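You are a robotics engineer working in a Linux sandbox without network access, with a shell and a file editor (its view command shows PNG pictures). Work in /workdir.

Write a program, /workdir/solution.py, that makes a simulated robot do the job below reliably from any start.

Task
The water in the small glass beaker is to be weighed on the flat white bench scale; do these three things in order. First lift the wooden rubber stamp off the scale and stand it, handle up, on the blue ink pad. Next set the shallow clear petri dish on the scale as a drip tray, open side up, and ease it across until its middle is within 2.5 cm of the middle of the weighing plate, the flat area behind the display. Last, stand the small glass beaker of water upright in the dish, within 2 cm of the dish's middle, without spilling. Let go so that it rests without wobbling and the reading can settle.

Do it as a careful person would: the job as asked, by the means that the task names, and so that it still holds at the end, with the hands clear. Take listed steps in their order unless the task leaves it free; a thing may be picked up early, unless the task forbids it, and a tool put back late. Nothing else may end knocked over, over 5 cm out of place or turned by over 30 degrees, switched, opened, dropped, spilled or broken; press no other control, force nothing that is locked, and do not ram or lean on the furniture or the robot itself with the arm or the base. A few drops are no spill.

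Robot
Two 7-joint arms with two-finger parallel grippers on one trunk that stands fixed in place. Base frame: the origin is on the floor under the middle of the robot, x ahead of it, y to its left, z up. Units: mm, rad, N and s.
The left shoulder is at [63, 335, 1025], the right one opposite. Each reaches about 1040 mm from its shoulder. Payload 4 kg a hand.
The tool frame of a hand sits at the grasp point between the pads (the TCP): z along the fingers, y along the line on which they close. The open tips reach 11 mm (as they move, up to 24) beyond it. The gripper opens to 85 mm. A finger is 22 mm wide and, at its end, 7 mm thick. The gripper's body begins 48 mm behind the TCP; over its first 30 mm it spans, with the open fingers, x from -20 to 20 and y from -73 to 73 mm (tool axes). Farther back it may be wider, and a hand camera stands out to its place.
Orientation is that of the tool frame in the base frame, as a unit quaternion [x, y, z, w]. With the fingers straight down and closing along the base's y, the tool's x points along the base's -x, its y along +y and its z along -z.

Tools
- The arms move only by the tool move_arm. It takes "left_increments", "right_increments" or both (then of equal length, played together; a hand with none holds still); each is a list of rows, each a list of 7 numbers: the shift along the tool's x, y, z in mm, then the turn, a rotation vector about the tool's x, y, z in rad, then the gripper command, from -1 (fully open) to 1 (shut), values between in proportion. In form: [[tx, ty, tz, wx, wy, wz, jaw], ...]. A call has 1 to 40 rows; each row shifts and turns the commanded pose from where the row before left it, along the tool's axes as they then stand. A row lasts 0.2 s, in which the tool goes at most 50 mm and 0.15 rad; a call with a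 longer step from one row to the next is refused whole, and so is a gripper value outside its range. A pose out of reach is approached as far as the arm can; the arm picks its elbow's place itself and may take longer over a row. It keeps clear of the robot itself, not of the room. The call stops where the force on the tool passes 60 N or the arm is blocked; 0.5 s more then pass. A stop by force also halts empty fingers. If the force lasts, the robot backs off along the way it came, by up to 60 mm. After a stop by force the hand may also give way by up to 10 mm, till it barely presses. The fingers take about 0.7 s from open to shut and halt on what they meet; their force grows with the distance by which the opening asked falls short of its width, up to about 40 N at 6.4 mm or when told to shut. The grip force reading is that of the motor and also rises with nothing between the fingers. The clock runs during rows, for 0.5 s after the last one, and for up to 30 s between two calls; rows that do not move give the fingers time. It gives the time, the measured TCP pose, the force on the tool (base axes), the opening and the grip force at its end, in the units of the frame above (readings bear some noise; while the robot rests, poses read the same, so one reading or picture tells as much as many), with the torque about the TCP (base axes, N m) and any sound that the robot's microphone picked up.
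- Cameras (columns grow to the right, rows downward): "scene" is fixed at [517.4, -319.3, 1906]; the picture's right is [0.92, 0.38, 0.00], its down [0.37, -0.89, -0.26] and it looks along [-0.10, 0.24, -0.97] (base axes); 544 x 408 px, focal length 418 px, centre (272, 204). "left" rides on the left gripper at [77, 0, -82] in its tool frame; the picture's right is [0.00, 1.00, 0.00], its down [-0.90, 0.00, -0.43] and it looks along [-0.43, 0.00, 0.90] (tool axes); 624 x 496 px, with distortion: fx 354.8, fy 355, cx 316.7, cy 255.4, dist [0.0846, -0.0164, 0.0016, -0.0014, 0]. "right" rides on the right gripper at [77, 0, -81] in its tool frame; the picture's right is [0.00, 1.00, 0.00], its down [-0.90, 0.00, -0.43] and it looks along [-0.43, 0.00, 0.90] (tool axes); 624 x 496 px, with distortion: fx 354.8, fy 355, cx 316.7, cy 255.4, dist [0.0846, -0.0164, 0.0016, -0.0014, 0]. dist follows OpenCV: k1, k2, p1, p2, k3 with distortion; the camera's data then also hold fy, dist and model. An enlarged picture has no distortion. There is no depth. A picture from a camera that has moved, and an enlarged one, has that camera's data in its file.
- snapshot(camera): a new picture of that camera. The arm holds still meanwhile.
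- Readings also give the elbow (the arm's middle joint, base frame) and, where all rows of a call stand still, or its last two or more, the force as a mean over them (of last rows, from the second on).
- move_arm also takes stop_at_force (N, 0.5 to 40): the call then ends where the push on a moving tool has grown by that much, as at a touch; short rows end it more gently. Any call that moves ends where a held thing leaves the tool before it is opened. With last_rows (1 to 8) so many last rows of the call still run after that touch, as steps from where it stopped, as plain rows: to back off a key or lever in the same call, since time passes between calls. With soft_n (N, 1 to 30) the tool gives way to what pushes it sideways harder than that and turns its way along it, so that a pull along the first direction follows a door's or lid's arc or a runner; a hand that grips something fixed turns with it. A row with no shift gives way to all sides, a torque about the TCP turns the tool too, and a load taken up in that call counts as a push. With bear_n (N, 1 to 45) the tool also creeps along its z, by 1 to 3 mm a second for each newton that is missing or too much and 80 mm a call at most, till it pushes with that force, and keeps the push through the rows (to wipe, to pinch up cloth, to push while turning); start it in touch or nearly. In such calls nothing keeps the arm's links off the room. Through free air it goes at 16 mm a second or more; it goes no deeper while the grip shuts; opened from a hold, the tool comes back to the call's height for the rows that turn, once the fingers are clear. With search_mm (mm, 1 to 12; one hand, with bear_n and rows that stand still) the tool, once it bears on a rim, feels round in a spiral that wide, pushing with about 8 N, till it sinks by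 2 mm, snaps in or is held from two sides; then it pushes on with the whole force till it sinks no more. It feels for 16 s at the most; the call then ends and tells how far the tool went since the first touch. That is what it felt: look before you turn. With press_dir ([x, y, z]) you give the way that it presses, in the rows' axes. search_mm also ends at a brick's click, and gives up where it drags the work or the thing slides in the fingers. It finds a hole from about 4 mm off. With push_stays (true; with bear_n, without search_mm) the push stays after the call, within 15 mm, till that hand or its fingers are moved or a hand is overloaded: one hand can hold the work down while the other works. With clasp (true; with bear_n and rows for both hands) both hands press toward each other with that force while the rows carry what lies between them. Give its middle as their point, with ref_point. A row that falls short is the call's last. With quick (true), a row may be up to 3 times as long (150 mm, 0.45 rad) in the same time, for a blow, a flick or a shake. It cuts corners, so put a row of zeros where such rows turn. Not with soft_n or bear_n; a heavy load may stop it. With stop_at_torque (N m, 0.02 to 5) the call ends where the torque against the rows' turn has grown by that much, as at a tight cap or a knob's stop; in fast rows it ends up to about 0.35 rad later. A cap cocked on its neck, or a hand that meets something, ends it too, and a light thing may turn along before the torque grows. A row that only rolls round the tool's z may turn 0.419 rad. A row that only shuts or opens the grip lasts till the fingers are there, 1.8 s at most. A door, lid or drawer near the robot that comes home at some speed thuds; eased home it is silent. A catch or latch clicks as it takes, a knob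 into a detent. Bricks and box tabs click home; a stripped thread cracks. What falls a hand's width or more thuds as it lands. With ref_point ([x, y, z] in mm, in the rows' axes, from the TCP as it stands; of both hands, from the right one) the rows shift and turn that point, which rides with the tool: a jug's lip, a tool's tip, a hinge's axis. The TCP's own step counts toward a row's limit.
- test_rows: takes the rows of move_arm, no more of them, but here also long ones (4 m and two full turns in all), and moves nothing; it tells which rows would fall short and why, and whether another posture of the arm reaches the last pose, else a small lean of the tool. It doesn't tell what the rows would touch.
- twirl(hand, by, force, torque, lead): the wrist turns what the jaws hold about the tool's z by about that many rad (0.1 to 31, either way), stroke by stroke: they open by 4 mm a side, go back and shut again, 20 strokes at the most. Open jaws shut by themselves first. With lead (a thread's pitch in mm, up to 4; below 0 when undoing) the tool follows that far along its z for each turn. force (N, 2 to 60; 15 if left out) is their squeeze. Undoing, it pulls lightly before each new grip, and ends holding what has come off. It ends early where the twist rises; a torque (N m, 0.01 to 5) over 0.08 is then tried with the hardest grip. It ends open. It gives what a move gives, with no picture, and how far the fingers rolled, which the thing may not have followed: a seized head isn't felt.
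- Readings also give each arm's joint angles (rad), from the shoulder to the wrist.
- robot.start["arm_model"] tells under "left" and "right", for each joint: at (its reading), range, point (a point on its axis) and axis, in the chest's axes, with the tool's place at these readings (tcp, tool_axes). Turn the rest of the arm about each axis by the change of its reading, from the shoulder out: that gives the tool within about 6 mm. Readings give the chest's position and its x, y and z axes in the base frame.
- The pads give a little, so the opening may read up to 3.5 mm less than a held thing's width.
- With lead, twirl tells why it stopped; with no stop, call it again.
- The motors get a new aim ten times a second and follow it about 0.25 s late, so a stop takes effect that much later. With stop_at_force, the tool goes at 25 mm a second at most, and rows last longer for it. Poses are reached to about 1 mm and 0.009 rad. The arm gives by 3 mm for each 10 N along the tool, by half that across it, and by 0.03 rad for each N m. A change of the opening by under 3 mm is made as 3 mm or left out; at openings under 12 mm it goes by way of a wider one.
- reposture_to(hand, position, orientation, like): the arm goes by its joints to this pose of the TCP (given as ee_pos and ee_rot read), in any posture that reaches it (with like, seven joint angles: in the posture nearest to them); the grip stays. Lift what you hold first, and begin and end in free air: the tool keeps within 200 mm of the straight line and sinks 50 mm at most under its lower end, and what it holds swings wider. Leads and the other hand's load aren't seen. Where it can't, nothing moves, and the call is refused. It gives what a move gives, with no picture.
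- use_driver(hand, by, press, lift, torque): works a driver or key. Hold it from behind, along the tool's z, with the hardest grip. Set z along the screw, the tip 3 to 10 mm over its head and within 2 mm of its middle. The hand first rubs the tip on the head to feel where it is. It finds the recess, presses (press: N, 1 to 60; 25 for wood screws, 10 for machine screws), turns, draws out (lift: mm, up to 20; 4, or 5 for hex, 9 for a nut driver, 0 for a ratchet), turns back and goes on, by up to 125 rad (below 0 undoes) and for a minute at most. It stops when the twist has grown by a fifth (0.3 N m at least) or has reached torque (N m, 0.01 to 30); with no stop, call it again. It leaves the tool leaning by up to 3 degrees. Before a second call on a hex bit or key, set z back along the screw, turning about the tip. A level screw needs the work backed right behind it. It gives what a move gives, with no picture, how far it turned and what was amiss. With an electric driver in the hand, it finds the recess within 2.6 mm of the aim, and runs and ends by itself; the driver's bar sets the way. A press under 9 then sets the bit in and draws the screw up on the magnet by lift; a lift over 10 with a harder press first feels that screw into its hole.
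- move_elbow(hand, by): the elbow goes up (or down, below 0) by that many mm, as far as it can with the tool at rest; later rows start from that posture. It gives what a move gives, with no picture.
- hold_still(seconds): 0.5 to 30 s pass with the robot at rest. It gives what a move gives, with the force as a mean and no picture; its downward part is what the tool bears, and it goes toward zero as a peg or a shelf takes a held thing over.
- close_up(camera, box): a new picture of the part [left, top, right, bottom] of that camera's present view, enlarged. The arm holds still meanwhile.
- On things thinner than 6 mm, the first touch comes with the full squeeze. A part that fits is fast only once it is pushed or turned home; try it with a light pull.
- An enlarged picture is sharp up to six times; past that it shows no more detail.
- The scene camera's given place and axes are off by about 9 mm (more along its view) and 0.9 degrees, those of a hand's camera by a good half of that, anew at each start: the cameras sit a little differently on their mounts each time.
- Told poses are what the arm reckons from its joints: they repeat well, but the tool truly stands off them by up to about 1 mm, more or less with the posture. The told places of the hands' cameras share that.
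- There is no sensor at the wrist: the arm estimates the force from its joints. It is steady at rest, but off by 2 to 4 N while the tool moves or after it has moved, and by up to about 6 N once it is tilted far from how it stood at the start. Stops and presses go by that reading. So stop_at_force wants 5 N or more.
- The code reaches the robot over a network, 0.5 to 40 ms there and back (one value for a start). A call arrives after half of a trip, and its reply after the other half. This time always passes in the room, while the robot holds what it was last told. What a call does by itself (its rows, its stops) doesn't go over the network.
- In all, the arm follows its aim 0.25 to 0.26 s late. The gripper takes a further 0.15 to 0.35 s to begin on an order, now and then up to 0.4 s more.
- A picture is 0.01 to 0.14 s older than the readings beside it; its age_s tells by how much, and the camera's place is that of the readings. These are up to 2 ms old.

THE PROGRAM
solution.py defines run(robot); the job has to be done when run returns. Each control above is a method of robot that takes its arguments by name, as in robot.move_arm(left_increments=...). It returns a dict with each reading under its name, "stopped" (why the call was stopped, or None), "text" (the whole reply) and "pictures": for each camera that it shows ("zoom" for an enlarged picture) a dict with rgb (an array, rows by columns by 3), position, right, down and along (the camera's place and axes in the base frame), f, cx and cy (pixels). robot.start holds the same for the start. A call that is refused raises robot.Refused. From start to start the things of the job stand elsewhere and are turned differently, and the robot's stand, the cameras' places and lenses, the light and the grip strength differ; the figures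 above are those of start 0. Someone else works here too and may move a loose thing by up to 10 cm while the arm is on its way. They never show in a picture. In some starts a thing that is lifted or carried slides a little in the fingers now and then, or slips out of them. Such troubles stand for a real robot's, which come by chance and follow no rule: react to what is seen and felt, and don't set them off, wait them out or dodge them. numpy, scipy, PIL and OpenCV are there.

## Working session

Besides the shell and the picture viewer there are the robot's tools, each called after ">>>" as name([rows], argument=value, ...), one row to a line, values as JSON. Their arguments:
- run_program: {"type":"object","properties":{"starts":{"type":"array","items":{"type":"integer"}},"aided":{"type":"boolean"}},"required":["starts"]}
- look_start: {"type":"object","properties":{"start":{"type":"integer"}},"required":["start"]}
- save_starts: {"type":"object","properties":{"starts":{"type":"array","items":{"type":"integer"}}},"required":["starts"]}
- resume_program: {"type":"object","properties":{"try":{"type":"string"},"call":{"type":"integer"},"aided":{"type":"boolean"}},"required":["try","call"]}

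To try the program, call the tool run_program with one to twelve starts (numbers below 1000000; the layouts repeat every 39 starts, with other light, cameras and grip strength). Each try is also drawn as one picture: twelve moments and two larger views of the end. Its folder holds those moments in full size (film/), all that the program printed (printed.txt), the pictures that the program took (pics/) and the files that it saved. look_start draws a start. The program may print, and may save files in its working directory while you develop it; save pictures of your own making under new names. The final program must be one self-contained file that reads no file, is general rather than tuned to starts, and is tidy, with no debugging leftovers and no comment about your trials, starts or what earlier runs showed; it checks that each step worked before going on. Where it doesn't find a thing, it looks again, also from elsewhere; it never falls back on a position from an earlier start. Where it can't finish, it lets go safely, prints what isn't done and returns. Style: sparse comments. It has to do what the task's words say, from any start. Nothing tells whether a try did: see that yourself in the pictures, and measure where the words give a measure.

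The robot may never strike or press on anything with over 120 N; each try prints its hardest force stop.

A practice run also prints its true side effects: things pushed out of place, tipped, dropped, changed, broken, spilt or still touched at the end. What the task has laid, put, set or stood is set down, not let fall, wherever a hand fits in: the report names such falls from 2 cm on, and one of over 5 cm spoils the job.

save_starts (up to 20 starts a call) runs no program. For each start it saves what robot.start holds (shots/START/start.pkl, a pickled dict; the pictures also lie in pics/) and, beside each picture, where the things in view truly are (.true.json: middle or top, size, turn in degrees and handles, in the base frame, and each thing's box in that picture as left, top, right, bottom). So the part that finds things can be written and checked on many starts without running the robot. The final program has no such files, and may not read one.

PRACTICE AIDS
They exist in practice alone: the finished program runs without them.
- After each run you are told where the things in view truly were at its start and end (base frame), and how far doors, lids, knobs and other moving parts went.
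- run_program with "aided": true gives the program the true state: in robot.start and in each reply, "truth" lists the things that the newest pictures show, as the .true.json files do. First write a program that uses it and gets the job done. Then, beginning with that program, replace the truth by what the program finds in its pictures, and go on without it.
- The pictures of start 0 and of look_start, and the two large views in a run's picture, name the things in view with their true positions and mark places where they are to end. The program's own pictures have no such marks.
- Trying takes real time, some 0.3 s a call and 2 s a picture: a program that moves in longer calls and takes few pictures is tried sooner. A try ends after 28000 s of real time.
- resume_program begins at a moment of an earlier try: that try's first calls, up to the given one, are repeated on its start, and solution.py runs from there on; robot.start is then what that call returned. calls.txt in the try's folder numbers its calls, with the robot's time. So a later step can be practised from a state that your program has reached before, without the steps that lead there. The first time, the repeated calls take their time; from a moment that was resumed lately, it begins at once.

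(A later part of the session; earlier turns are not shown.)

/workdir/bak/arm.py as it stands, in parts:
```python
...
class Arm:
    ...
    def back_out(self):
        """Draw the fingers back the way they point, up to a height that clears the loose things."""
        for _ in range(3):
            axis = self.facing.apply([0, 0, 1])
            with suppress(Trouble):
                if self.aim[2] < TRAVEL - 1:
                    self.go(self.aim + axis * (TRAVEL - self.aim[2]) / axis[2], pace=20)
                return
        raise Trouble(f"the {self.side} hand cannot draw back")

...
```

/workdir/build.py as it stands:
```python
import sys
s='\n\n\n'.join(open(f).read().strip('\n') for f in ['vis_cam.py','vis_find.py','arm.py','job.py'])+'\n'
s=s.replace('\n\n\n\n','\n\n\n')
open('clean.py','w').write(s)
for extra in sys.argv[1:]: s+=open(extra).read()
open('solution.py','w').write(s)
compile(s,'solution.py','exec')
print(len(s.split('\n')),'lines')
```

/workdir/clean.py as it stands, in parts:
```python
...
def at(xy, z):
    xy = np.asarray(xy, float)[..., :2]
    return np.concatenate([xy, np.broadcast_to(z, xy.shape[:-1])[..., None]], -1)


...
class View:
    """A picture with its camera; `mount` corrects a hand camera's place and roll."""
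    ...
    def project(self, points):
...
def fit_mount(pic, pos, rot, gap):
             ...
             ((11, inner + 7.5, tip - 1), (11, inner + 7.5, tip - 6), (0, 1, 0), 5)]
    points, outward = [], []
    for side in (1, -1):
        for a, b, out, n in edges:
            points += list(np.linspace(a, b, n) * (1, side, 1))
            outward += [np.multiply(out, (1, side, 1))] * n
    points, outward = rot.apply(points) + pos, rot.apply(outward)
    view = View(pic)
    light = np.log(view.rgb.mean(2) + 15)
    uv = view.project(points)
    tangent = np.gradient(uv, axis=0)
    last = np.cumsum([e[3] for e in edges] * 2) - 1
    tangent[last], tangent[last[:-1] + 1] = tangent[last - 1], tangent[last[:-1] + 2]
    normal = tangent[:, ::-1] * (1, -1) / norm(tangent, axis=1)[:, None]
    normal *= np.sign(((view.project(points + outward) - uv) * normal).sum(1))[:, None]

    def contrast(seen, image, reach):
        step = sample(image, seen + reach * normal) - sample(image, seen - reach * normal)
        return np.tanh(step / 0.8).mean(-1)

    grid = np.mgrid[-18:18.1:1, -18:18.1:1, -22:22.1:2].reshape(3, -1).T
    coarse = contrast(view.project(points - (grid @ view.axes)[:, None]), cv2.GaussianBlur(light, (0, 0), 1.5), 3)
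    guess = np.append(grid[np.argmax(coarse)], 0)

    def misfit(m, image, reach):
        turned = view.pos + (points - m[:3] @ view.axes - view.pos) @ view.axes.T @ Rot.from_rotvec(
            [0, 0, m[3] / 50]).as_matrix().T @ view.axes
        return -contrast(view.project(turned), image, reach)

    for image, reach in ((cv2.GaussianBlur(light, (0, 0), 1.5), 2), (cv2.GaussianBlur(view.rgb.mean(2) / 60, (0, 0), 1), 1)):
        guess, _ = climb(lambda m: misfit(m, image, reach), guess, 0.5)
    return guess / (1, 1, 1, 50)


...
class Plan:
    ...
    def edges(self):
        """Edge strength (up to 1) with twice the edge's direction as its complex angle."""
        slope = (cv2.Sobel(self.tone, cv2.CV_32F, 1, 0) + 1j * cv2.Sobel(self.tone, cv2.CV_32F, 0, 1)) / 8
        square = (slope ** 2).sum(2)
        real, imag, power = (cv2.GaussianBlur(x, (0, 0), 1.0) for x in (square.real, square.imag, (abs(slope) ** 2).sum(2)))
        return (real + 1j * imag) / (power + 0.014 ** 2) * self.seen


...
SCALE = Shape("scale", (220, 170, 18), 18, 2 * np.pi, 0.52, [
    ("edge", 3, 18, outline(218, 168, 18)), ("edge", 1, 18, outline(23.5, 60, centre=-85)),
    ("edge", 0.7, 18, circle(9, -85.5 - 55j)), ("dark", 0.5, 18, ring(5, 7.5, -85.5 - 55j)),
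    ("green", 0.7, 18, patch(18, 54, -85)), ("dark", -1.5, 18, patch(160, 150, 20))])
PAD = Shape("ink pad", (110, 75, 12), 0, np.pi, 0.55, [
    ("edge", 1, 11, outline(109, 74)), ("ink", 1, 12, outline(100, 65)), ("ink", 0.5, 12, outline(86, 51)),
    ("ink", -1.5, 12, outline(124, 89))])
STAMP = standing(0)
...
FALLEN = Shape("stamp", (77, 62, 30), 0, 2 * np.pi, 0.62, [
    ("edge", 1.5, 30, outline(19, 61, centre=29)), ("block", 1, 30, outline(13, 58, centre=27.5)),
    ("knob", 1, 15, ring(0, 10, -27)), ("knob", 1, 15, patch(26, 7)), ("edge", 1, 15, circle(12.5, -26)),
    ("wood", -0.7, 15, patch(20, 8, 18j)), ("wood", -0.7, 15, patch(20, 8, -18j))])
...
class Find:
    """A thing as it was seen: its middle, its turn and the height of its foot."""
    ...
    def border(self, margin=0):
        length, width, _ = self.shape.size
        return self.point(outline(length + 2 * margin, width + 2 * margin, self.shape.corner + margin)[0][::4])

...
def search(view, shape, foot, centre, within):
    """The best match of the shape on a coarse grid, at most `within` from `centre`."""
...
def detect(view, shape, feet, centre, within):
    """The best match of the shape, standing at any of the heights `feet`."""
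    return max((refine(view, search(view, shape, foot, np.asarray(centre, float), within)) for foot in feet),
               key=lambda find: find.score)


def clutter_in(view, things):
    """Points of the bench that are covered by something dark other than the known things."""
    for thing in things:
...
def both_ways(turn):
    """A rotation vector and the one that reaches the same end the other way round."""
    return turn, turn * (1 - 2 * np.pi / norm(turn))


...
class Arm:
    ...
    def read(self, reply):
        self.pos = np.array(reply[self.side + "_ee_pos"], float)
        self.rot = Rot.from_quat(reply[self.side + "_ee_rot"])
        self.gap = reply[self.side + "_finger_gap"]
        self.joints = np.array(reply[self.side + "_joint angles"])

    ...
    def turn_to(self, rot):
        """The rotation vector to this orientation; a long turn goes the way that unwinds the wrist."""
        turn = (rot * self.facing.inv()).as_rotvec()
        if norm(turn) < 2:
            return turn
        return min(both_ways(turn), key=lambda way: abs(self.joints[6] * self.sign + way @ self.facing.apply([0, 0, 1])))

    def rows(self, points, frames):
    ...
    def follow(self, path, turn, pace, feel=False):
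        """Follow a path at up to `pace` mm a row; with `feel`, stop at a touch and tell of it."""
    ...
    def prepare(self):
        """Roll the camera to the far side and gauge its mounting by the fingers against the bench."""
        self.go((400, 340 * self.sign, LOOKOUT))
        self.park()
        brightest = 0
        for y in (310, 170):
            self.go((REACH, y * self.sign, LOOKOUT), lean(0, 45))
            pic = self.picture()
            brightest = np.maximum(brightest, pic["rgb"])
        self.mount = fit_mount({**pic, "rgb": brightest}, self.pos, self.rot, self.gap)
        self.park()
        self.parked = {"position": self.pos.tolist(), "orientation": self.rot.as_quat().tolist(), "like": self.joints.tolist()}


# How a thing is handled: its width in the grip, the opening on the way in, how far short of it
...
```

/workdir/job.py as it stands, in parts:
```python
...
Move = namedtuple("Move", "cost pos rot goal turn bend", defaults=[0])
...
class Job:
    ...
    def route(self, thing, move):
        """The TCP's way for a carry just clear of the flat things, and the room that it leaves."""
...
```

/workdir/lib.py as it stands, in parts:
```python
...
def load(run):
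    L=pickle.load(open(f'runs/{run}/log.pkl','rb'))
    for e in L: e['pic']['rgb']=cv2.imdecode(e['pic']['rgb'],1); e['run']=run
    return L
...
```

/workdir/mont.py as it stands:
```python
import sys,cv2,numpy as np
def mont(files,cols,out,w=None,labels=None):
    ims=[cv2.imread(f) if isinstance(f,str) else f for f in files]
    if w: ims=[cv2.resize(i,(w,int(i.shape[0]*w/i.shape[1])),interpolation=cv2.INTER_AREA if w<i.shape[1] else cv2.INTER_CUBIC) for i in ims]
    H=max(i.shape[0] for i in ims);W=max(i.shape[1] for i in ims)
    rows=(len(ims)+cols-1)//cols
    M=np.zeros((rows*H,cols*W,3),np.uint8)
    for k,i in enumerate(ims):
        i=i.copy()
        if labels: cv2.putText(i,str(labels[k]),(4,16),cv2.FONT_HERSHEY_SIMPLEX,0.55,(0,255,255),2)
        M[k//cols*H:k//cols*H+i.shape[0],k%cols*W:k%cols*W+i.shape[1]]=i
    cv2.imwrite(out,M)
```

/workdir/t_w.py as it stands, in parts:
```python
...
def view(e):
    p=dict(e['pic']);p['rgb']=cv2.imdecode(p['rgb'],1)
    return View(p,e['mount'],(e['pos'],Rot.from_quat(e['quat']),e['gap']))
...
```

View /workdir/runs/029_start232/film.png

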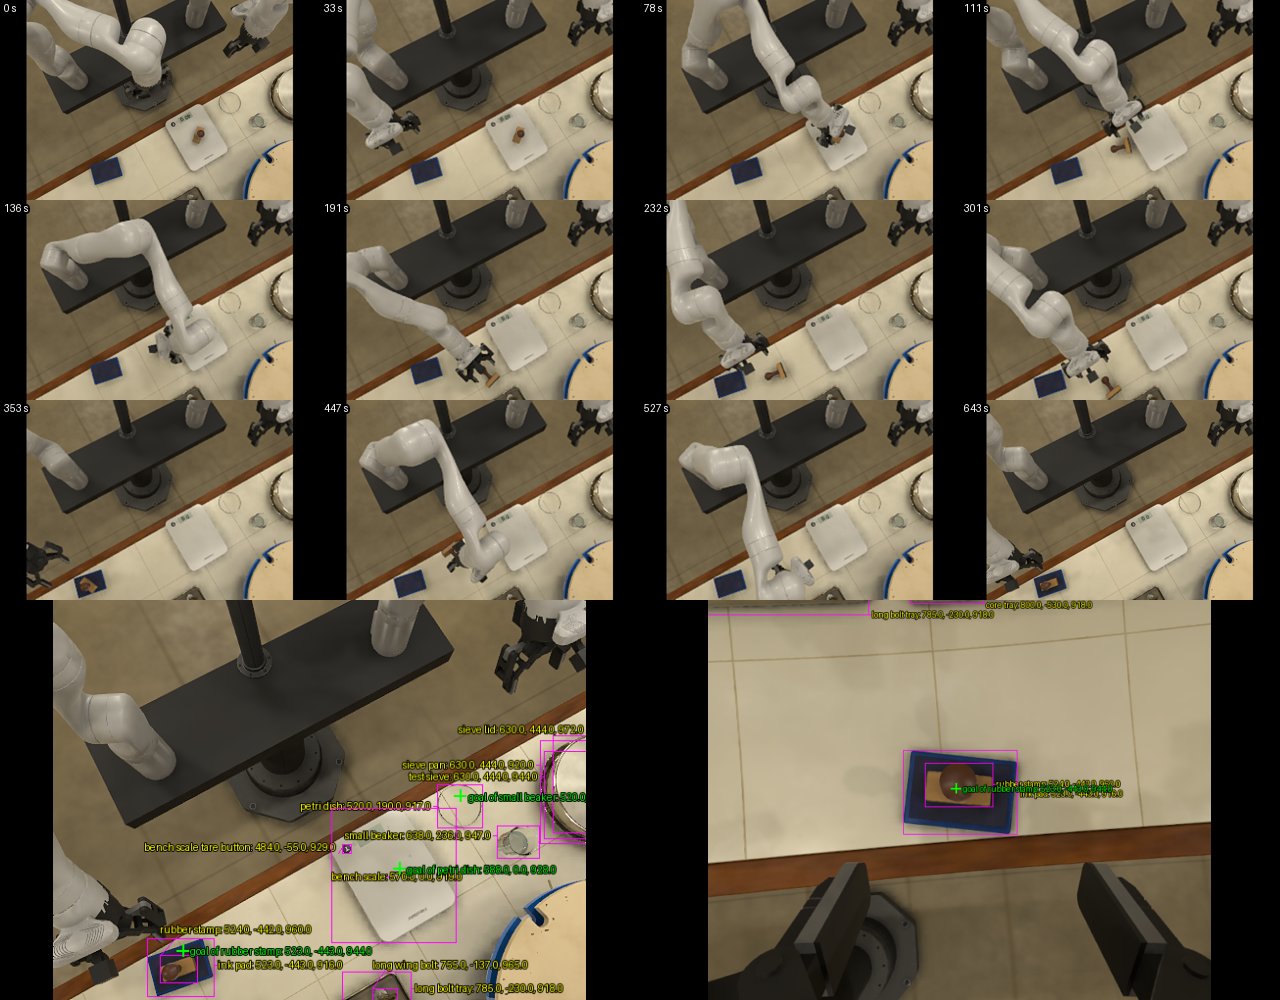

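```bash
cd /workdir && sed -n 94,125p runs/029_start232/log.txt | sed 's/_go\///; s/move_stamp\///' | cut -c1-200; ls runs/029_start232/film; cat runs/029_start232/calls.txt | sed -n 70,82p | cut -c1-200; grep -n "> ink" runs/0*/log.txt | grep -v ":0.0 #0" | cut -c1-120
```

```text
162.6 #61   pic 15 stamp_is_set/look_at/locate/look_down
162.6 #61     match ink pad [ 512.8 -368.3] yaw 78 foot 910 score 0.98 err [ 1.8 -0.3] ok
162.6 #61     match end1 [ 442.  -296.9] yaw 180 foot 910 score 0.44 err [-195.  -125.9] NO
169.5 #62 r stamp_is_set/look_at/locate/look_down/go/follow [549.2, -170.6, 1098.3] F [0.6, 2.0, -0.8] gap 85.2 N 0.1 [-0.4  0.3 -1.1  1.6  0.6  1.  -0.7]  
169.5 #63   pic 16 stamp_is_set/look_at/locate/look_down
169.5 #63     match fallen [ 639.1 -170.5] yaw 16 foot 910 score 0.91 err [2.1 0.5] ok
169.5 #64     plan stamp [ 652.1 -166.9  933. ] [ 15.5 -48. ] goal [ 512.8 -368.3] turn [-86.2  47.2  70.4] 0
182.8 #65 r close_in/grip [549.0, -170.9, 1098.6] F [0.6, 2.0, -0.7] gap 78.0 N 0.0 [-0.4  0.3 -1.1  1.6  0.6  1.  -0.7]  
184.4 #66 r close_in/go/follow [526.1, -201.6, 1049.6] F [-1.6, 2.4, -0.2] gap 78.0 N 0.2 [-1.   0.1 -1.3  2.2  0.9  0.1 -0.8]  
184.4 #67   pic 17 close_in
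184.4 #67     match fallen [ 637.7 -171.2] yaw 15 foot 910 score 0.88 err [ 0.7 -0.2] ok
191.3 #68 r close_in/go/follow [617.0, -175.3, 961.7] F [0.6, 1.8, -0.5] gap 78.0 N 0.1 [-0.3  0.5 -0.8  2.1  2.1  0.4 -1.9]  
191.3 #69   pic 18 close_in
191.3 #69     match fallen [ 638.2 -171.4] yaw 15 foot 910 score 0.90 err [ 1.2 -0.4] ok
196.1 #70 r close_in/go/follow [617.7, -175.6, 961.7] F [0.0, 1.5, -0.1] gap 78.0 N 0.0 [-0.3  0.5 -0.8  2.1  2.1  0.4 -1.9]  
196.1 #71   pic 19 close_in
196.1 #71     match fallen [ 638.1 -170.5] yaw 15 foot 910 score 0.90 err [1.1 0.5] ok
202.3 #72 r grasp/go/follow [649.7, -166.0, 932.0] F [-1.0, 2.1, 0.8] gap 78.0 N 0.1 [-0.3  0.6 -0.8  2.   2.1  0.4 -1.9]  
204.1 #73 r grasp/take/grip [649.7, -166.2, 932.0] F [-0.8, 1.7, 1.1] gap 61.9 N 21.9 [-0.3  0.6 -0.8  2.   2.1  0.4 -1.9]  
205.4 #74 r carry/go/follow [649.5, -166.3, 946.4] F [0.1, 1.5, 0.1] gap 61.9 N 21.4 [-0.3  0.6 -0.7  2.   2.1  0.4 -1.9]  
209.5 #75 r carry/follow [557.6, -289.7, 976.7] F [0.4, 1.1, -1.4] gap 5.5 N 2.1 [-0.3  0.6 -1.1  1.6  1.   1.3  0.4] stopped in row 15 (right hand): the held thing left the tool; the commanded 
209.5 #75 !! trouble: the thing slipped out of the fingers @ carry/follow
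211.0 #76 r let_go/grip [557.7, -289.6, 976.6] F [0.2, 1.1, -0.3] gap 36.0 N 0.2 [-0.3  0.6 -1.1  1.6  1.   1.3  0.4]  
212.8 #77 r let_go/back_out/go/follow [541.9, -268.8, 1040.7] F [0.5, 0.1, -2.1] gap 36.0 N 0.1 [-0.3  0.6 -1.1  1.5  0.9  1.5  0.5]  
214.5 #78 r stamp_is_set/look_at/locate/look_down/grip [541.7, -268.7, 1040.6] F [0.5, 0.1, -2.1] gap 85.2 N 0.1 [-0.3  0.6 -1.1  1.5  0.9  1.5  0.5]  
218.4 #79 r stamp_is_set/look_at/locate/look_down/go/follow [453.2, -368.3, 1100.4] F [1.3, 1.9, 0.1] gap 85.2 N 0.1 [-1.3 -0.2 -0.9  1.9 -0.4  0.9  0.5]  
218.4 #80       > stamp [574.0, -278.0, 925.0] -6.0 89
218.4 #80       > ink pad [523.0, -443.0, 916.0] -101.0 0
218.4 #80   pic 20 stamp_is_set/look_at/locate/look_down
218.4 #80     match ink pad [ 524.1 -442.3] yaw 79 foot 910 score 0.98 err [1.1 0.7] ok
218.4 #80     match lean0 [ 462.1 -549.4] yaw 86 foot 910 score 0.36 err [-111.9 -271.4] NO
224.1 #81 r stamp_is_set/look_at/locate/look_down/go/follow [499.9, -297.3, 1100.7] F [0.5, 1.8, -0.9] gap 85.2 N 0.0 [-1.6 -0.2 -1.5  1.8 -0.3  0.9  0.3]  
00_0s.png
01_33s.png
02_78s.png
03_111s.png
04_136s.png
05_191s.png
06_232s.png
07_301s.png
08_353s.png
09_447s.png
10_527s.png
11_643s.png
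70 196.1 s move_arm
71 196.2 s snapshot
72 202.3 s move_arm
73 204.1 s move_arm
74 205.4 s move_arm
75 209.5 s move_arm
76 211.0 s move_arm
77 212.8 s move_arm
78 214.5 s move_arm
79 218.4 s move_arm
80 218.5 s snapshot
81 224.1 s move_arm
82 224.1 s snapshot
runs/012_start30/log.txt:67:98.1 #45       > ink pad [576.0, -314.0, 916.0] 21.0 0
runs/018_start111/log.txt:86:108.6 #54       > ink pad [635.0, -219.0, 916.0] 83.0 0
runs/018_start113/log.txt:91:112.0 #58       > ink pad [547.0, -419.0, 916.0] -102.0 0
runs/027_start228/log.txt:489:858.9 #357       > ink pad [632.0, -217.0, 916.0] 85.0 0
runs/027_start230/log.txt:202:306.5 #137       > ink pad [547.0, -417.0, 916.0] -101.0 0
runs/028_start232/log.txt:109:210.5 #74       > ink pad [526.0, -299.0, 916.0] -100.0 0
runs/028_start235/log.txt:97:209.9 #65       > ink pad [592.0, -285.0, 916.0] 21.0 0
runs/028_start235/log.txt:425:878.2 #307       > ink pad [594.0, -322.0, 916.0] 22.0 0
runs/029_start232/log.txt:121:218.4 #80       > ink pad [523.0, -443.0, 916.0] -101.0 0
runs/029_start235/log.txt:240:426.2 #166       > ink pad [572.0, -197.0, 916.0] 29.0 0
```

```bash
cd /workdir && cat > t_pad.py <<'E'
import pickle,sys,cv2,numpy as np
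from clean import *
from mont import mont
ims=[];lab=[]
for run,ks,pads in (('028_start232',(6,10,14,15,18),[((511,-368),-101),((526,-299),-100)]),('029_start232',(15,20),[((511,-368),-101),((523,-443),-101)])):
    L=pickle.load(open(f'runs/{run}/log.pkl','rb'))
    for k in ks:
        e=L[k];p=dict(e['pic']);p['rgb']=cv2.imdecode(p['rgb'],1)
        v=View(p,e['mount']);im=p['rgb'].copy()
        for (xy,yaw),c in zip(pads,((255,0,0),(0,255,0))):
            f=Find(PAD,xy,np.radians(yaw),910,1)
            cv2.polylines(im,[v.project(at(f.border(),922)).astype(np.int32)],True,c,1)
        ims.append(im);lab.append(f"{run} {k} t={e['t']}")
mont(ims,3,'v/a.png',w=520,labels=lab)
E
python t_pad.py
```

```text
(no output)
```

View /workdir/v/a.png

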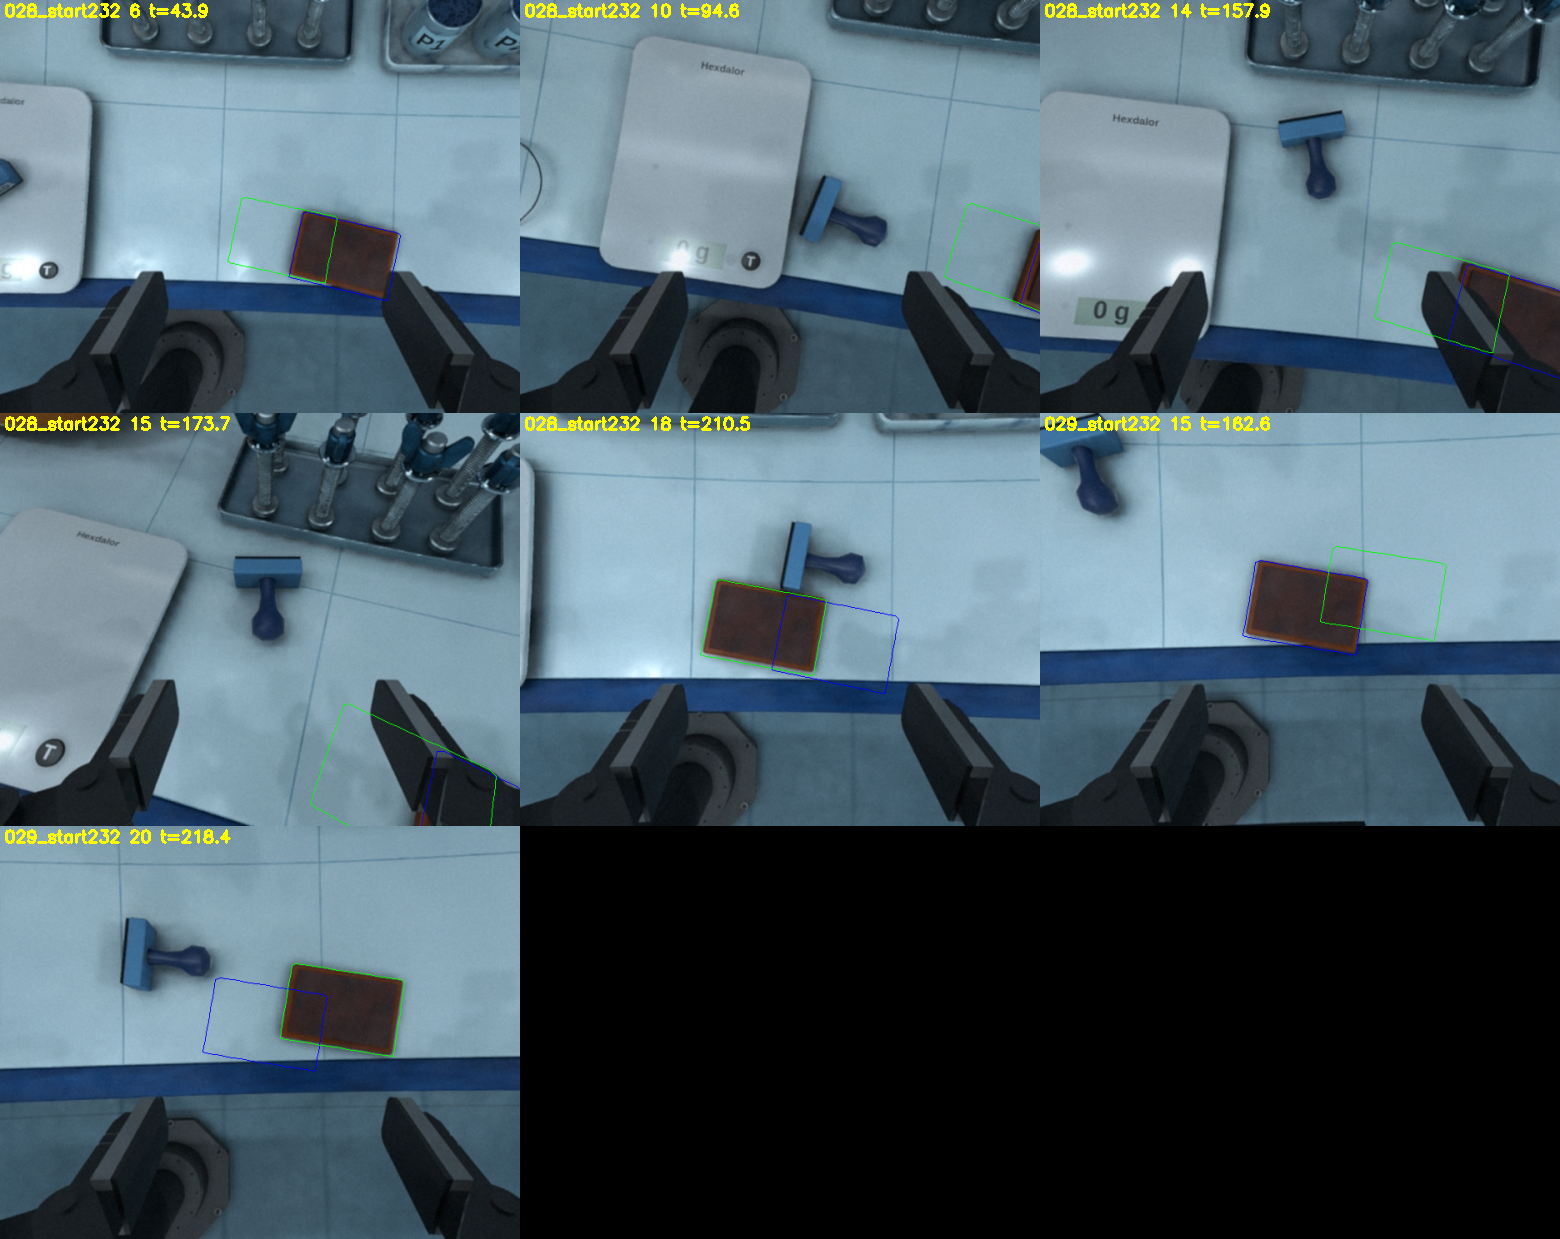

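```bash
cd /workdir && for r in 012_start30 018_start111 018_start113 027_start228 027_start230 028_start235 029_start235; do echo $r; grep "> ink" runs/$r/log.txt | cut -c1-120; done; sed -n 80,100p runs/028_start235/log.txt | grep -v "  pic " | sed 's/_go\///; s/move_stamp\///' | cut -c1-180;  sed -n 400,428p runs/028_start235/log.txt | grep -v "  pic " | sed 's/_go\///; s/move_stamp\///' | cut -c1-180
```

```text
012_start30
0.0 #0       > ink pad [537.0, -232.0, 916.0] 38.0 0
98.1 #45       > ink pad [576.0, -314.0, 916.0] 21.0 0
018_start111
0.0 #0       > ink pad [633.0, -213.0, 916.0] 85.0 0
108.6 #54       > ink pad [635.0, -219.0, 916.0] 83.0 0
018_start113
0.0 #0       > ink pad [548.0, -415.0, 916.0] -101.0 0
112.0 #58       > ink pad [547.0, -419.0, 916.0] -102.0 0
027_start228
0.0 #0       > ink pad [633.0, -213.0, 916.0] 85.0 0
858.9 #357       > ink pad [632.0, -217.0, 916.0] 85.0 0
027_start230
0.0 #0       > ink pad [548.0, -415.0, 916.0] -101.0 0
306.5 #137       > ink pad [547.0, -417.0, 916.0] -101.0 0
028_start235
0.0 #0       > ink pad [575.0, -196.0, 916.0] 29.0 0
209.9 #65       > ink pad [592.0, -285.0, 916.0] 21.0 0
878.2 #307       > ink pad [594.0, -322.0, 916.0] 22.0 0
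029_start235
0.0 #0       > ink pad [575.0, -196.0, 916.0] 29.0 0
426.2 #166       > ink pad [572.0, -197.0, 916.0] 29.0 0
164.0 #52     match fallen [ 518.1 -105.4] yaw 285 foot 910 score 0.54 err [-1.9  0.6] NO
172.1 #53 r close_in/go/follow [529.6, -134.0, 985.0] F [-1.3, -2.9, -1.8] gap 78.4 N 0.1 [-0.2  0.9 -1.3  1.3  0.8  1.5  0.7]  
172.1 #54     match fallen [ 517.9 -105.3] yaw 285 foot 910 score 0.56 err [-2.1  0.7] NO
182.1 #55 r grasp/go/follow [530.3, -134.6, 940.0] F [-0.3, -1.7, -2.3] gap 78.4 N 0.0 [-0.2  0.9 -1.3  1.4  0.9  1.4  0.7]  
183.9 #56 r grasp/take/grip [530.1, -134.2, 940.5] F [0.5, -2.4, -2.6] gap 64.0 N 21.9 [-0.2  0.9 -1.3  1.4  0.9  1.4  0.7]  
186.2 #57 r carry/go/follow [529.8, -134.3, 972.9] F [-0.1, -2.9, -3.3] gap 64.0 N 21.8 [-0.2  0.9 -1.3  1.4  0.8  1.5  0.7]  
190.9 #58 r carry/follow [699.9, -267.3, 954.3] F [-1.3, -2.0, -2.1] gap 62.8 N 20.3 [-0.2  1.2 -1.4  0.7  1.2  1.8  2.7]  
194.2 #59 r put_down/set_down/lower/go/follow [700.1, -267.1, 940.7] F [-1.4, -2.9, -1.1] gap 62.8 N 19.9 [-0.2  1.2 -1.4  0.7  1.2  1.7  2.7] stopped in row 14 (right hand): the f
195.7 #60 r put_down/let_go/grip [700.1, -267.0, 940.7] F [-0.5, -2.7, -2.2] gap 85.2 N 0.0 [-0.2  1.2 -1.4  0.7  1.2  1.7  2.7]  
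197.8 #61 r put_down/let_go/back_out/go/follow [700.6, -267.1, 1040.1] F [-0.2, -2.4, -0.6] gap 85.2 N 0.1 [-0.1  1.1 -1.3  0.4  1.2  1.9  2.9]  
199.1 #62 r stamp_is_set/locate/look_down/unwind/go/follow [699.4, -267.0, 1070.0] F [-0.5, -3.0, -1.1] gap 85.2 N 0.0 [ 0.1  1.1 -1.5  0.1  1.5  2.   3.1]  OUT OF REACH
199.1 #62 trouble: the right hand did not get there: out of reach @ mp_is_set/locate/look_down/unwind/follow
207.3 #63 REPOSTURE [399.7, -339.3, 1144.2] [-1.126, -0.279, -0.742, 1.752, -0.33, 1.278, 0.422] None
209.9 #64 r stamp_is_set/locate/look_down/go/follow [601.1, -271.3, 1100.1] F [-0.9, -2.0, -0.9] gap 85.2 N 0.0 [-0.6  0.4 -1.   1.5  0.6  1.  -0.5]  
209.9 #65       > stamp [670.0, -270.0, 931.0] 98.0 79
209.9 #65       > ink pad [592.0, -285.0, 916.0] 21.0 0
209.9 #65     match fallen [ 673.6 -270. ] yaw 8 foot 910 score 0.84 err [3.6 0. ] ok
209.9 #66     plan stamp [ 687.  -268.2  933. ] [  7.7 -48. ] goal [ 576.9 -193.9] turn [-96.3  40.6  90. ] 0
810.4 #286     match fallen [ 590.5 -191.6] yaw 24 foot 910 score 0.88 err [ 1.5 -0.6] ok
810.4 #287     plan stamp [ 602.9 -186.2  933. ] [ 23.7 -48. ] goal [ 594.  -285.9] turn [-92.6  33.5  71.4] 0
822.5 #288 r close_in/grip [540.7, -188.7, 1099.5] F [-1.0, -2.3, -1.1] gap 78.0 N 0.0 [-1.8 -0.4 -1.8  1.6 -0.4  1.   0.2]  
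825.0 #289 r close_in/go/follow [483.2, -238.5, 1049.5] F [0.6, -2.2, -1.0] gap 78.0 N 0.0 [-0.7 -0.1 -0.6  2.3 -1.2  0.4  1.5]  
825.0 #290     match fallen [ 589. -191.] yaw 24 foot 910 score 0.87 err [-0.  0.] ok
833.8 #291 r close_in/go/follow [570.1, -199.2, 962.9] F [-0.5, -3.2, -0.7] gap 78.0 N 0.0 [-0.   0.3 -0.2  2.2 -2.4  0.3  2.7]  
833.8 #292     match fallen [ 589.4 -190.4] yaw 24 foot 910 score 0.86 err [0.4 0.6] ok
840.9 #293 r close_in/go/follow [570.2, -198.2, 962.9] F [-0.5, -3.1, -0.8] gap 78.0 N 0.0 [-0.   0.3 -0.2  2.2 -2.5  0.3  2.7]  
840.9 #294     match fallen [ 589.5 -190.7] yaw 24 foot 910 score 0.87 err [0.5 0.3] ok
849.2 #295 r grasp/go/follow [601.2, -184.6, 933.3] F [1.9, -4.1, -1.7] gap 78.0 N 0.0 [ 0.2  0.4  0.1  2.2 -2.5  0.3  2.7]  
851.0 #296 r grasp/take/grip [601.2, -184.7, 933.3] F [2.3, -4.5, 1.0] gap 62.0 N 21.7 [ 0.2  0.4  0.1  2.2 -2.5  0.3  2.7]  
852.8 #297 r carry/go/follow [600.8, -184.9, 955.0] F [0.9, -1.4, -1.9] gap 62.0 N 22.1 [ 0.1  0.4 -0.   2.2 -2.4  0.3  2.6]  
859.5 #298 r carry/follow [590.4, -276.6, 965.4] F [-0.5, -1.7, 4.7] gap 62.0 N 22.1 [1.1 0.8 1.1 1.6 0.  0.9 1.8]  
861.9 #299 r put_down/set_down/lower/go/follow [590.2, -277.6, 953.9] F [1.3, -1.8, -1.5] gap 62.0 N 21.5 [1.1 0.8 1.1 1.6 0.  0.9 1.8] stopped in row 10 (right hand): the force on
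862.6 #300 r put_down/set_down/lower/go/follow [589.9, -278.3, 955.5] F [0.4, -2.2, -2.1] gap 62.0 N 21.9 [1.1 0.8 1.1 1.6 0.  0.9 1.8]  
864.2 #301 r put_down/set_down/lower/go/follow [590.0, -278.5, 954.0] F [0.1, -3.1, -1.6] gap 62.0 N 21.5 [1.1 0.8 1.1 1.6 0.  0.9 1.8] stopped in row 5 (right hand): the force on 
865.7 #302 r put_down/let_go/grip [590.0, -278.5, 954.0] F [0.3, -3.3, -2.5] gap 85.2 N 0.2 [1.1 0.8 1.1 1.6 0.  0.9 1.8]  
868.0 #303 r put_down/let_go/back_out/go/follow [555.0, -208.7, 1039.8] F [-1.0, -4.1, -2.2] gap 85.2 N 0.1 [1.3 0.7 1.1 1.4 0.1 1.2 1.7]  
869.7 #304 r stamp_is_set/locate/look_down/unwind/go/follow [555.5, -209.0, 1185.4] F [1.0, -5.2, -2.9] gap 85.2 N 0.1 [1.2 0.6 1.2 1.1 0.1 1.6 1.9]  
876.2 #305 REPOSTURE [399.4, -339.4, 1145.0] [-1.115, -0.278, -0.735, 1.752, -0.326, 1.279, 0.415] None
878.2 #306 r stamp_is_set/locate/look_down/go/follow [534.2, -283.9, 1099.0] F [1.6, -2.8, -1.7] gap 85.2 N 0.1 [-0.9  0.2 -1.2  1.7  0.4  0.9 -0.4]  
878.2 #307       > stamp [597.0, -291.0, 960.0] 27.0 0
878.2 #307       > ink pad [594.0, -322.0, 916.0] 22.0 0
878.2 #307     match stamp [ 599.5 -291.7] yaw 27 foot 922 score 0.86 err [ 2.5 -0.7] ok
878.2 #307     match ink pad [ 596.1 -320.7] yaw 22 foot 910 score 0.81 err [2.1 1.3] ok
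```

```bash
cd /workdir && python - <<'E'
import glob,re,numpy as np
for d in sorted(glob.glob('runs/0*_start*')):
    try: L=open(d+'/log.txt').read().split('\n')
    except: continue
    first={};touched=set();out=[]
    for l in L:
        m=re.search(r'> (stamp|ink pad|dish|beaker|scale) \[(.*)\] (\S+) (\S+)',l)
        if m:
            n=m[1];p=np.array(eval(m[2]));
            if n not in first: first[n]=(p,float(m[3]))
            elif n not in touched and np.linalg.norm(p-first[n][0])>15:
                out.append((n,l.split()[0],first[n][0][:2],(p-first[n][0]).round(),float(m[3])-first[n][1])); touched.add(n)
        if 'take/grip' in l:
            for n in ('stamp','dish','beaker'):
                if 'move_'+n in l or (n=='stamp' and '_fling' in l): touched.add(n)
    for o in out: print(d,*o)
E
ls runs/012_start30; grep -n "" runs/012_start30/log.txt | sed -n 45,72p | cut -c1-170
```

```text
runs/008_start1 dish 84.0 [570. 190.] [-24. -46.   0.] 1.0
runs/009_start9 dish 76.1 [547. 177.] [46. 58.  0.] -1.0
runs/010_start14 dish 77.5 [503. 200.] [16. 91.  0.] -4.0
runs/012_start30 ink pad 98.1 [ 537. -232.] [ 39. -82.   0.] -17.0
runs/013_start25 dish 98.5 [519. 156.] [30. 67.  0.] -3.0
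runs/013_start29 dish 94.7 [505. 213.] [ 65. -49.   0.] 0.0
runs/013_start30 dish 100.1 [569. 219.] [16. 55.  0.] 1.0
runs/015_start35 dish 99.7 [505. 222.] [-7. 61.  0.] 2.0
runs/015_start36 dish 100.9 [581. 162.] [62.  3.  0.] 0.0
runs/016_start104 dish 95.2 [552. 226.] [ -6. -52.   0.] 1.0
runs/017_start107 dish 96.2 [505. 213.] [ 6. 55.  0.] 4.0
runs/017_start108 dish 98.4 [569. 219.] [  0. -66.   0.] 2.0
runs/028_start232 ink pad 210.5 [ 511. -368.] [15. 69.  0.] 1.0
runs/028_start235 ink pad 209.9 [ 575. -196.] [ 17. -89.   0.] -8.0
runs/029_start232 ink pad 218.4 [ 511. -368.] [ 12. -75.   0.] 0.0
calls.txt
clutter.npy
film
film.png
log.pkl
log.txt
pics
printed.txt
solution.py
45:64.8 #26   pic 8 _move_stamp/close_in
46:64.8 #26     match stamp [668.6  62.1] yaw 160 foot 928 score 0.88 err [-1.4  0.1] ok
47:66.7 #27 r _move_stamp/close_in/go/follow [647.9, 58.4, 1031.1] F [-0.4, 1.0, 0.6] gap 85.2  
48:69.2 #28 r _move_stamp/grasp/go/follow [669.2, 62.2, 990.8] F [0.9, 0.7, -0.9] gap 85.2  
49:70.9 #29 r _move_stamp/grasp/take/grip [669.0, 62.3, 991.2] F [1.0, 0.5, 0.3] gap 28.3  
50:72.3 #30 r _move_stamp/carry/go/follow [669.1, 62.4, 1006.5] F [1.1, 0.0, -1.0] gap 28.3  
51:76.4 #31 r _move_stamp/carry/follow [566.3, -175.1, 1000.2] F [0.5, 0.6, -1.6] gap 29.2  
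52:80.0 #32 r _move_stamp/set_down/lower/go/follow [566.7, -174.9, 985.1] F [0.6, 1.7, -3.2] gap 29.2 stopped in row 15 (right hand): the force on the tool changed by as 
53:80.7 #33 r _move_stamp/set_down/lower/go/follow [566.8, -174.9, 986.9] F [-0.4, -0.2, -4.3] gap 29.2  
54:82.3 #34 r _move_stamp/set_down/lower/go/follow [566.4, -175.2, 985.0] F [0.4, -0.3, -1.8] gap 29.2 stopped in row 5 (right hand): the force on the tool changed by as 
55:83.0 #35 r _move_stamp/go/follow [566.3, -175.6, 990.6] F [0.5, 0.2, -3.2] gap 29.2  
56:84.4 #36 r _move_stamp/let_go/grip [566.4, -175.4, 990.7] F [0.1, 0.5, -2.0] gap 59.1  
57:86.1 #37 r _move_stamp/let_go/back_out/go/follow [543.7, -188.2, 1039.9] F [0.5, 1.0, -2.6] gap 59.1  
58:87.6 #38 r _move_stamp/grip [543.7, -188.2, 1039.9] F [0.3, 1.1, -2.5] gap 0.0  
59:88.9 #39 r _move_stamp/go/follow [558.2, -132.5, 1049.7] F [1.4, -1.1, 0.0] gap 0.0  
60:90.6 #40 r _move_stamp/go/follow [558.5, -132.6, 992.9] F [1.0, 1.4, -1.4] gap 0.0  
61:93.6 #41 r _move_stamp/go/follow [558.3, -207.3, 988.2] F [0.5, 0.7, -2.3] gap 0.0  
62:94.8 #42 r _move_stamp/go/follow [558.9, -207.9, 1044.4] F [-2.0, 1.1, -1.2] gap 0.0  
63:94.8 #42 !! tipped toward -90 at [ 566.  -175.1]
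64:96.8 #43 r stamp_is_set/locate/look_down/grip [558.9, -207.8, 1044.5] F [-1.9, 0.9, -1.1] gap 85.2  
65:98.1 #44 r stamp_is_set/locate/look_down/go/follow [506.4, -175.5, 1100.1] F [1.2, 0.3, -2.7] gap 85.2  
66:98.1 #45       > stamp [575.0, -125.0, 925.0] -13.0 89
67:98.1 #45       > ink pad [576.0, -314.0, 916.0] 21.0 0
68:98.1 #45   pic 9 stamp_is_set/locate/look_down
69:98.1 #45     match fallen [ 574.1 -125.9] yaw 257 foot 910 score 0.76 err [-0.9 -0.9] ok
70:98.1 #46     plan stamp [ 567.3 -154.1  941. ] [76.6  0. ] goal [ 651. -170.] turn [  0.    0.  119.1] 0
71:103.1 #47 r _move_stamp/move_stamp/close_in/grip [506.8, -175.6, 1099.9] F [0.5, 0.0, -2.0] gap 78.4  
72:106.7 #48 r _move_stamp/move_stamp/close_in/go/follow [567.8, -154.0, 1049.7] F [0.2, -0.1, -0.1] gap 78.4  
```

```bash
cd /workdir && cat > solution.py <<'E'
import cv2
def run(robot):
    for k in range(3):
        r = robot.snapshot(camera="scene")
        print(r["time"], [(t["name"], t["centre"], t["yaw"]) for t in r["truth"] if t["name"] in ("ink pad", "rubber stamp")])
        robot.hold_still(seconds=0.5)
E
```

```text
(no output)
```

>>> resume_program(try="029_start232", call=75, aided=true)

```text
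start 232: the program crashed; ended at 210 s after 1 calls; force stops 0; side effects: stamp tipped; ink pad was pushed out of place; picture: runs/030_start232/film.png
truly, at the start (base frame, mm): rubber stamp middle [568.0, 8.0, 966.0], turned -51.0 degrees; ink pad middle [511.0, -368.0, 916.0], turned -101.0 degrees; petri dish middle [520.0, 190.0, 917.0], turned -90.0 degrees; bench scale pan top [588.0, 0.0, 928.0], turned -90.0 degrees; small beaker middle [638.0, 236.0, 947.0], turned -55.0 degrees; bench scale tare button middle [484.0, -55.0, 929.0], slid to -0.0 (shut 0.0, open 2.0); bench scale middle [570.0, 0.0, 919.0], turned -90.0 degrees; sieve lid middle [630.0, 444.0, 972.0], turned -90.0 degrees; test sieve middle [630.0, 444.0, 944.0], turned -122.0 degrees; sieve pan middle [630.0, 444.0, 920.0], turned -90.0 degrees; long wing bolt middle [755.0, -137.0, 965.0], turned -70.0 degrees; long wing bolt middle [755.0, -198.0, 965.0], turned 4.0 degrees
truly, at the end (base frame, mm): rubber stamp middle [574.0, -278.0, 925.0], turned -6.0 degrees; ink pad middle [523.0, -443.0, 916.0], turned -101.0 degrees; petri dish middle [520.0, 190.0, 917.0], turned -90.0 degrees; bench scale pan top [588.0, 0.0, 928.0], turned -90.0 degrees; small beaker middle [638.0, 236.0, 947.0], turned -55.0 degrees; long wing bolt middle [756.0, -320.0, 965.0], turned 152.0 degrees; long wing bolt middle [755.0, -198.0, 965.0], turned 4.0 degrees; long bolt tray middle [785.0, -230.0, 918.0], turned -90.0 degrees; long wing bolt middle [755.0, -137.0, 965.0], turned -70.0 degrees; bench scale tare button middle [484.0, -55.0, 929.0], slid to -0.0 (shut 0.0, open 2.0); soil core middle [762.0, -452.0, 939.0], turned -105.0 degrees; bench scale middle [570.0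, 0.0, 919.0], turned -90.0 degrees; sieve lid middle [630.0, 444.0, 972.0], turned -90.0 degrees; soil core middle [762.0, -530.0, 939.0], turned -98.0 degrees; test sieve middle [630.0, 444.0, 944.0], turned -122.0 degrees; sieve pan middle [630.0, 444.0, 920.0], turned -90.0 degrees
truly, parts that move: bench scale tare button slides from 0 (shut) to 2 (open) mm: -0 at the start, -0 to -0 on the way, -0 at the end
Traceback (most recent call last):
  File "solution.py", line 5, in run
    print(r["time"], [(t["name"], t["centre"], t["yaw"]) for t in r["truth"] if t["name"] in ("ink pad", "rubber stamp")])
          ~^^^^^^^^
KeyError: 'time'
```

```bash
cd /workdir && cat > inj_t.py <<'E'


def run(robot):
    job = Job(robot); arm = job.arm = job.arms[-1]
    arm.jaw = 1.0; arm.held = 62
    job.things = {SCALE: Find(SCALE, (570, 0), 0, 910, 1), PAD: Find(PAD, (512.8, -368.3), np.radians(78), 910, 1)}
    st = job.things[STAMP] = Find(FALLEN, (638.1, -170.5), np.radians(15), 910, 1)
    job.clutter = KDTree([(0, 0)]); job.front = 495
    turn = np.radians([-86.2, 47.2, 70.4])
    path, _ = job.route(st, Move(0, arm.aim - (0, 0, 14), arm.facing, job.things[PAD].xy, turn))
    for i in range(1, 16):
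        try: arm.follow(path[i:i + 1], turn / 15, 30)
        except Trouble as e: print(e); break
        r = robot.snapshot(camera="scene")
        print(i, arm.pos, arm.gap, [(t["centre"], t["yaw"]) for t in r["truth"] if t["name"] in ("ink pad", "rubber stamp")])
E
python build.py inj_t.py
```

```text
967 lines
```

>>> resume_program(try="029_start232", call=74, aided=true)

```text
start 232: the program ran to its end; ended at 214 s after 15 calls; force stops 0; side effects: stamp tipped; picture: runs/031_start232/film.png
truly, at the start (base frame, mm): rubber stamp middle [568.0, 8.0, 966.0], turned -51.0 degrees; ink pad middle [511.0, -368.0, 916.0], turned -101.0 degrees; petri dish middle [520.0, 190.0, 917.0], turned -90.0 degrees; bench scale pan top [588.0, 0.0, 928.0], turned -90.0 degrees; small beaker middle [638.0, 236.0, 947.0], turned -55.0 degrees; bench scale tare button middle [484.0, -55.0, 929.0], slid to -0.0 (shut 0.0, open 2.0); bench scale middle [570.0, 0.0, 919.0], turned -90.0 degrees; sieve lid middle [630.0, 444.0, 972.0], turned -90.0 degrees; test sieve middle [630.0, 444.0, 944.0], turned -122.0 degrees; sieve pan middle [630.0, 444.0, 920.0], turned -90.0 degrees; long wing bolt middle [755.0, -137.0, 965.0], turned -70.0 degrees; long wing bolt middle [755.0, -198.0, 965.0], turned 4.0 degrees
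truly, at the end (base frame, mm): rubber stamp middle [595.0, -265.0, 925.0], turned -28.0 degrees; ink pad middle [511.0, -368.0, 916.0], turned -101.0 degrees; petri dish middle [520.0, 190.0, 917.0], turned -90.0 degrees; bench scale pan top [588.0, 0.0, 928.0], turned -90.0 degrees; small beaker middle [638.0, 236.0, 947.0], turned -55.0 degrees; long wing bolt middle [756.0, -264.0, 965.0], turned 78.0 degrees; long wing bolt middle [755.0, -198.0, 965.0], turned 4.0 degrees; long wing bolt middle [756.0, -320.0, 965.0], turned 152.0 degrees; long wing bolt middle [755.0, -137.0, 965.0], turned -70.0 degrees; long bolt tray middle [785.0, -230.0, 918.0], turned -90.0 degrees; bench scale tare button middle [484.0, -55.0, 929.0], slid to -0.0 (shut 0.0, open 2.0); bench scale middle [570.0, 0.0, 919.0], turned -90.0 degrees; soil core middle [762.0, -452.0, 939.0], turned -105.0 degrees; sieve lid middle [630.0, 444.0, 972.0], turned -90.0 degrees; test sieve middle [630.0, 444.0, 944.0], turned -122.0 degrees; soil core middle [762.0, -530.0, 939.0], turned -98.0 degrees
truly, parts that move: bench scale tare button slides from 0 (shut) to 2 (open) mm: -0 at the start, -0 to -0 on the way, -0 at the end
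1 [ 641.  -177.1  951.8] 61.9 [([628.0, -182.0, 945.0], -69.0), ([511.0, -368.0, 916.0], -101.0)]
2 [ 632.8 -189.   955.6] 61.9 [([620.0, -196.0, 951.0], -64.0), ([511.0, -368.0, 916.0], -101.0)]
3 [ 623.6 -201.1  958.9] 61.9 [([611.0, -209.0, 956.0], -58.0), ([511.0, -368.0, 916.0], -101.0)]
4 [ 614.8 -213.3  961.9] 61.9 [([603.0, -222.0, 960.0], -51.0), ([511.0, -368.0, 916.0], -101.0)]
5 [ 605.8 -225.7  963.9] 61.9 [([595.0, -236.0, 964.0], -45.0), ([511.0, -368.0, 916.0], -101.0)]
6 [ 595.8 -238.4  964.9] 61.9 [([586.0, -249.0, 967.0], -38.0), ([511.0, -368.0, 916.0], -101.0)]
7 [ 587.  -251.2  968.7] 61.9 [([578.0, -266.0, 967.0], -32.0), ([511.0, -368.0, 916.0], -101.0)]
the thing slipped out of the fingers
```

```bash
cd /workdir && python build.py && awk 'length>120 {print FILENAME": "FNR": "length}' vis_cam.py vis_find.py arm.py job.py; python -m pyflakes clean.py 2>&1 | head; python -m pycodestyle --max-line-length=120 clean.py 2>&1 | head -20
```

```text
952 lines
vis_cam.py: 141: 125
vis_find.py: 26: 124
arm.py: 56: 121
arm.py: 166: 127
python3.13: No module named pyflakes
python3.13: No module named pycodestyle
```

```bash
cd /workdir && python - <<'E'
def sub(f,a,b):
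    s=open(f).read(); assert s.count(a)==1,(f,a); open(f,'w').write(s.replace(a,b))
sub('vis_cam.py','''    for image, reach in ((cv2.GaussianBlur(light, (0, 0), 1.5), 2), (cv2.GaussianBlur(view.rgb.mean(2) / 60, (0, 0), 1), 1)):
''','''    for image, reach in (light, 2), (cv2.GaussianBlur(view.rgb.mean(2) / 60, (0, 0), 1), 1):
''')
sub('vis_cam.py','''    light = np.log(view.rgb.mean(2) + 15)
''','''    light = cv2.GaussianBlur(np.log(view.rgb.mean(2) + 15), (0, 0), 1.5)
''')
sub('vis_cam.py','''[:, None]), cv2.GaussianBlur(light, (0, 0), 1.5), 3)''','''[:, None]), light, 3)''')
sub('vis_find.py','''        square = (slope ** 2).sum(2)
        real, imag, power = (cv2.GaussianBlur(x, (0, 0), 1.0) for x in (square.real, square.imag, (abs(slope) ** 2).sum(2)))
''','''        square, power = (slope ** 2).sum(2), (abs(slope) ** 2).sum(2)
        real, imag, power = (cv2.GaussianBlur(x, (0, 0), 1.0) for x in (square.real, square.imag, power))
''')
sub('arm.py','''        return min(both_ways(turn), key=lambda way: abs(self.joints[6] * self.sign + way @ self.facing.apply([0, 0, 1])))
''','''        axis = self.facing.apply([0, 0, 1])
        return min(both_ways(turn), key=lambda way: abs(self.joints[6] * self.sign + way @ axis))
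''')
sub('arm.py','''        self.parked = {"position": self.pos.tolist(), "orientation": self.rot.as_quat().tolist(), "like": self.joints.tolist()}
''','''        self.parked = {"position": self.pos.tolist(), "orientation": self.rot.as_quat().tolist(),
                       "like": self.joints.tolist()}
''')
sub('vis_find.py','''key=lambda find: find.score)



def clutter_in''','''key=lambda find: find.score)


def clutter_in''')
E
python build.py dev.py && python - <<'E'
import ast,re
src=open('/workdir/clean.py').read(); t=ast.parse(src)
names=set()
for n in ast.walk(t):
    if isinstance(n,(ast.FunctionDef,ast.ClassDef)): names.add(n.name)
    if isinstance(n,ast.Name) and isinstance(n.ctx,ast.Store): names.add(n.id)
    if isinstance(n,ast.Attribute) and isinstance(n.ctx,ast.Store): names.add(n.attr)
    if isinstance(n,ast.alias): names.add(n.asname or n.name)
    if isinstance(n,ast.arg): names.add(n.arg)
print([n for n in names if len(re.findall(r'\b'+n+r'\b',src))<2])
print(max(map(len,src.split('\n'))))
E
cat res.py
```

```text
1019 lines
['run']
120
"""summary of dev runs: python res.py 009"""
import sys,glob,pickle,re,numpy as np
for d in sorted(sum([glob.glob(f'runs/{a}_*') for a in sys.argv[1:]],[]),key=lambda x:(x[5:8],int(x.split('start')[1]))):
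    try: L=pickle.load(open(d+'/log.pkl','rb'))
    except Exception as e: print(d,'no log');continue
    T=L[-1]['truth'];txt=open(d+'/log.txt').read().split('\n')
    c=lambda n:np.array(T[n]['centre'][:2])
    o=d[5:]+f" t={txt[-1].split()[0]}"
    if T:
        o+=f" stamp {np.linalg.norm(c('stamp')-c('ink pad')):.0f}/{T['stamp']['tilt']} dish {np.linalg.norm(c('dish')-c('scale')-(18,0)):.0f} beaker {np.linalg.norm(c('beaker')-c('dish')):.0f}/{T['beaker']['tilt']}"
    no=[f"{l.split()[3]}@{l.split()[0]}:{re.search('score (.*?) ',l).group(1)}" for l in txt if ' match ' in l and l.endswith('NO') and float(l.split()[0])>48]
    big=[]
    for l in txt:
        m=re.search(r'match (.*?) \[.*score (.*?) err \[(.*?)\] ok',l)
        if m and np.linalg.norm(list(map(float,m.group(3).split())))>10 : big.append(f"{m.group(1)}@{l.split()[0]}:{m.group(2)}:{np.linalg.norm(list(map(float,m.group(3).split()))):.0f}")
    print(o,'plans',sum(' plan ' in l for l in txt),'NO',no,'BIG',big,'unreach',sum('unreach' in l for l in txt),'oor',sum('OUT OF' in l for l in txt))
```

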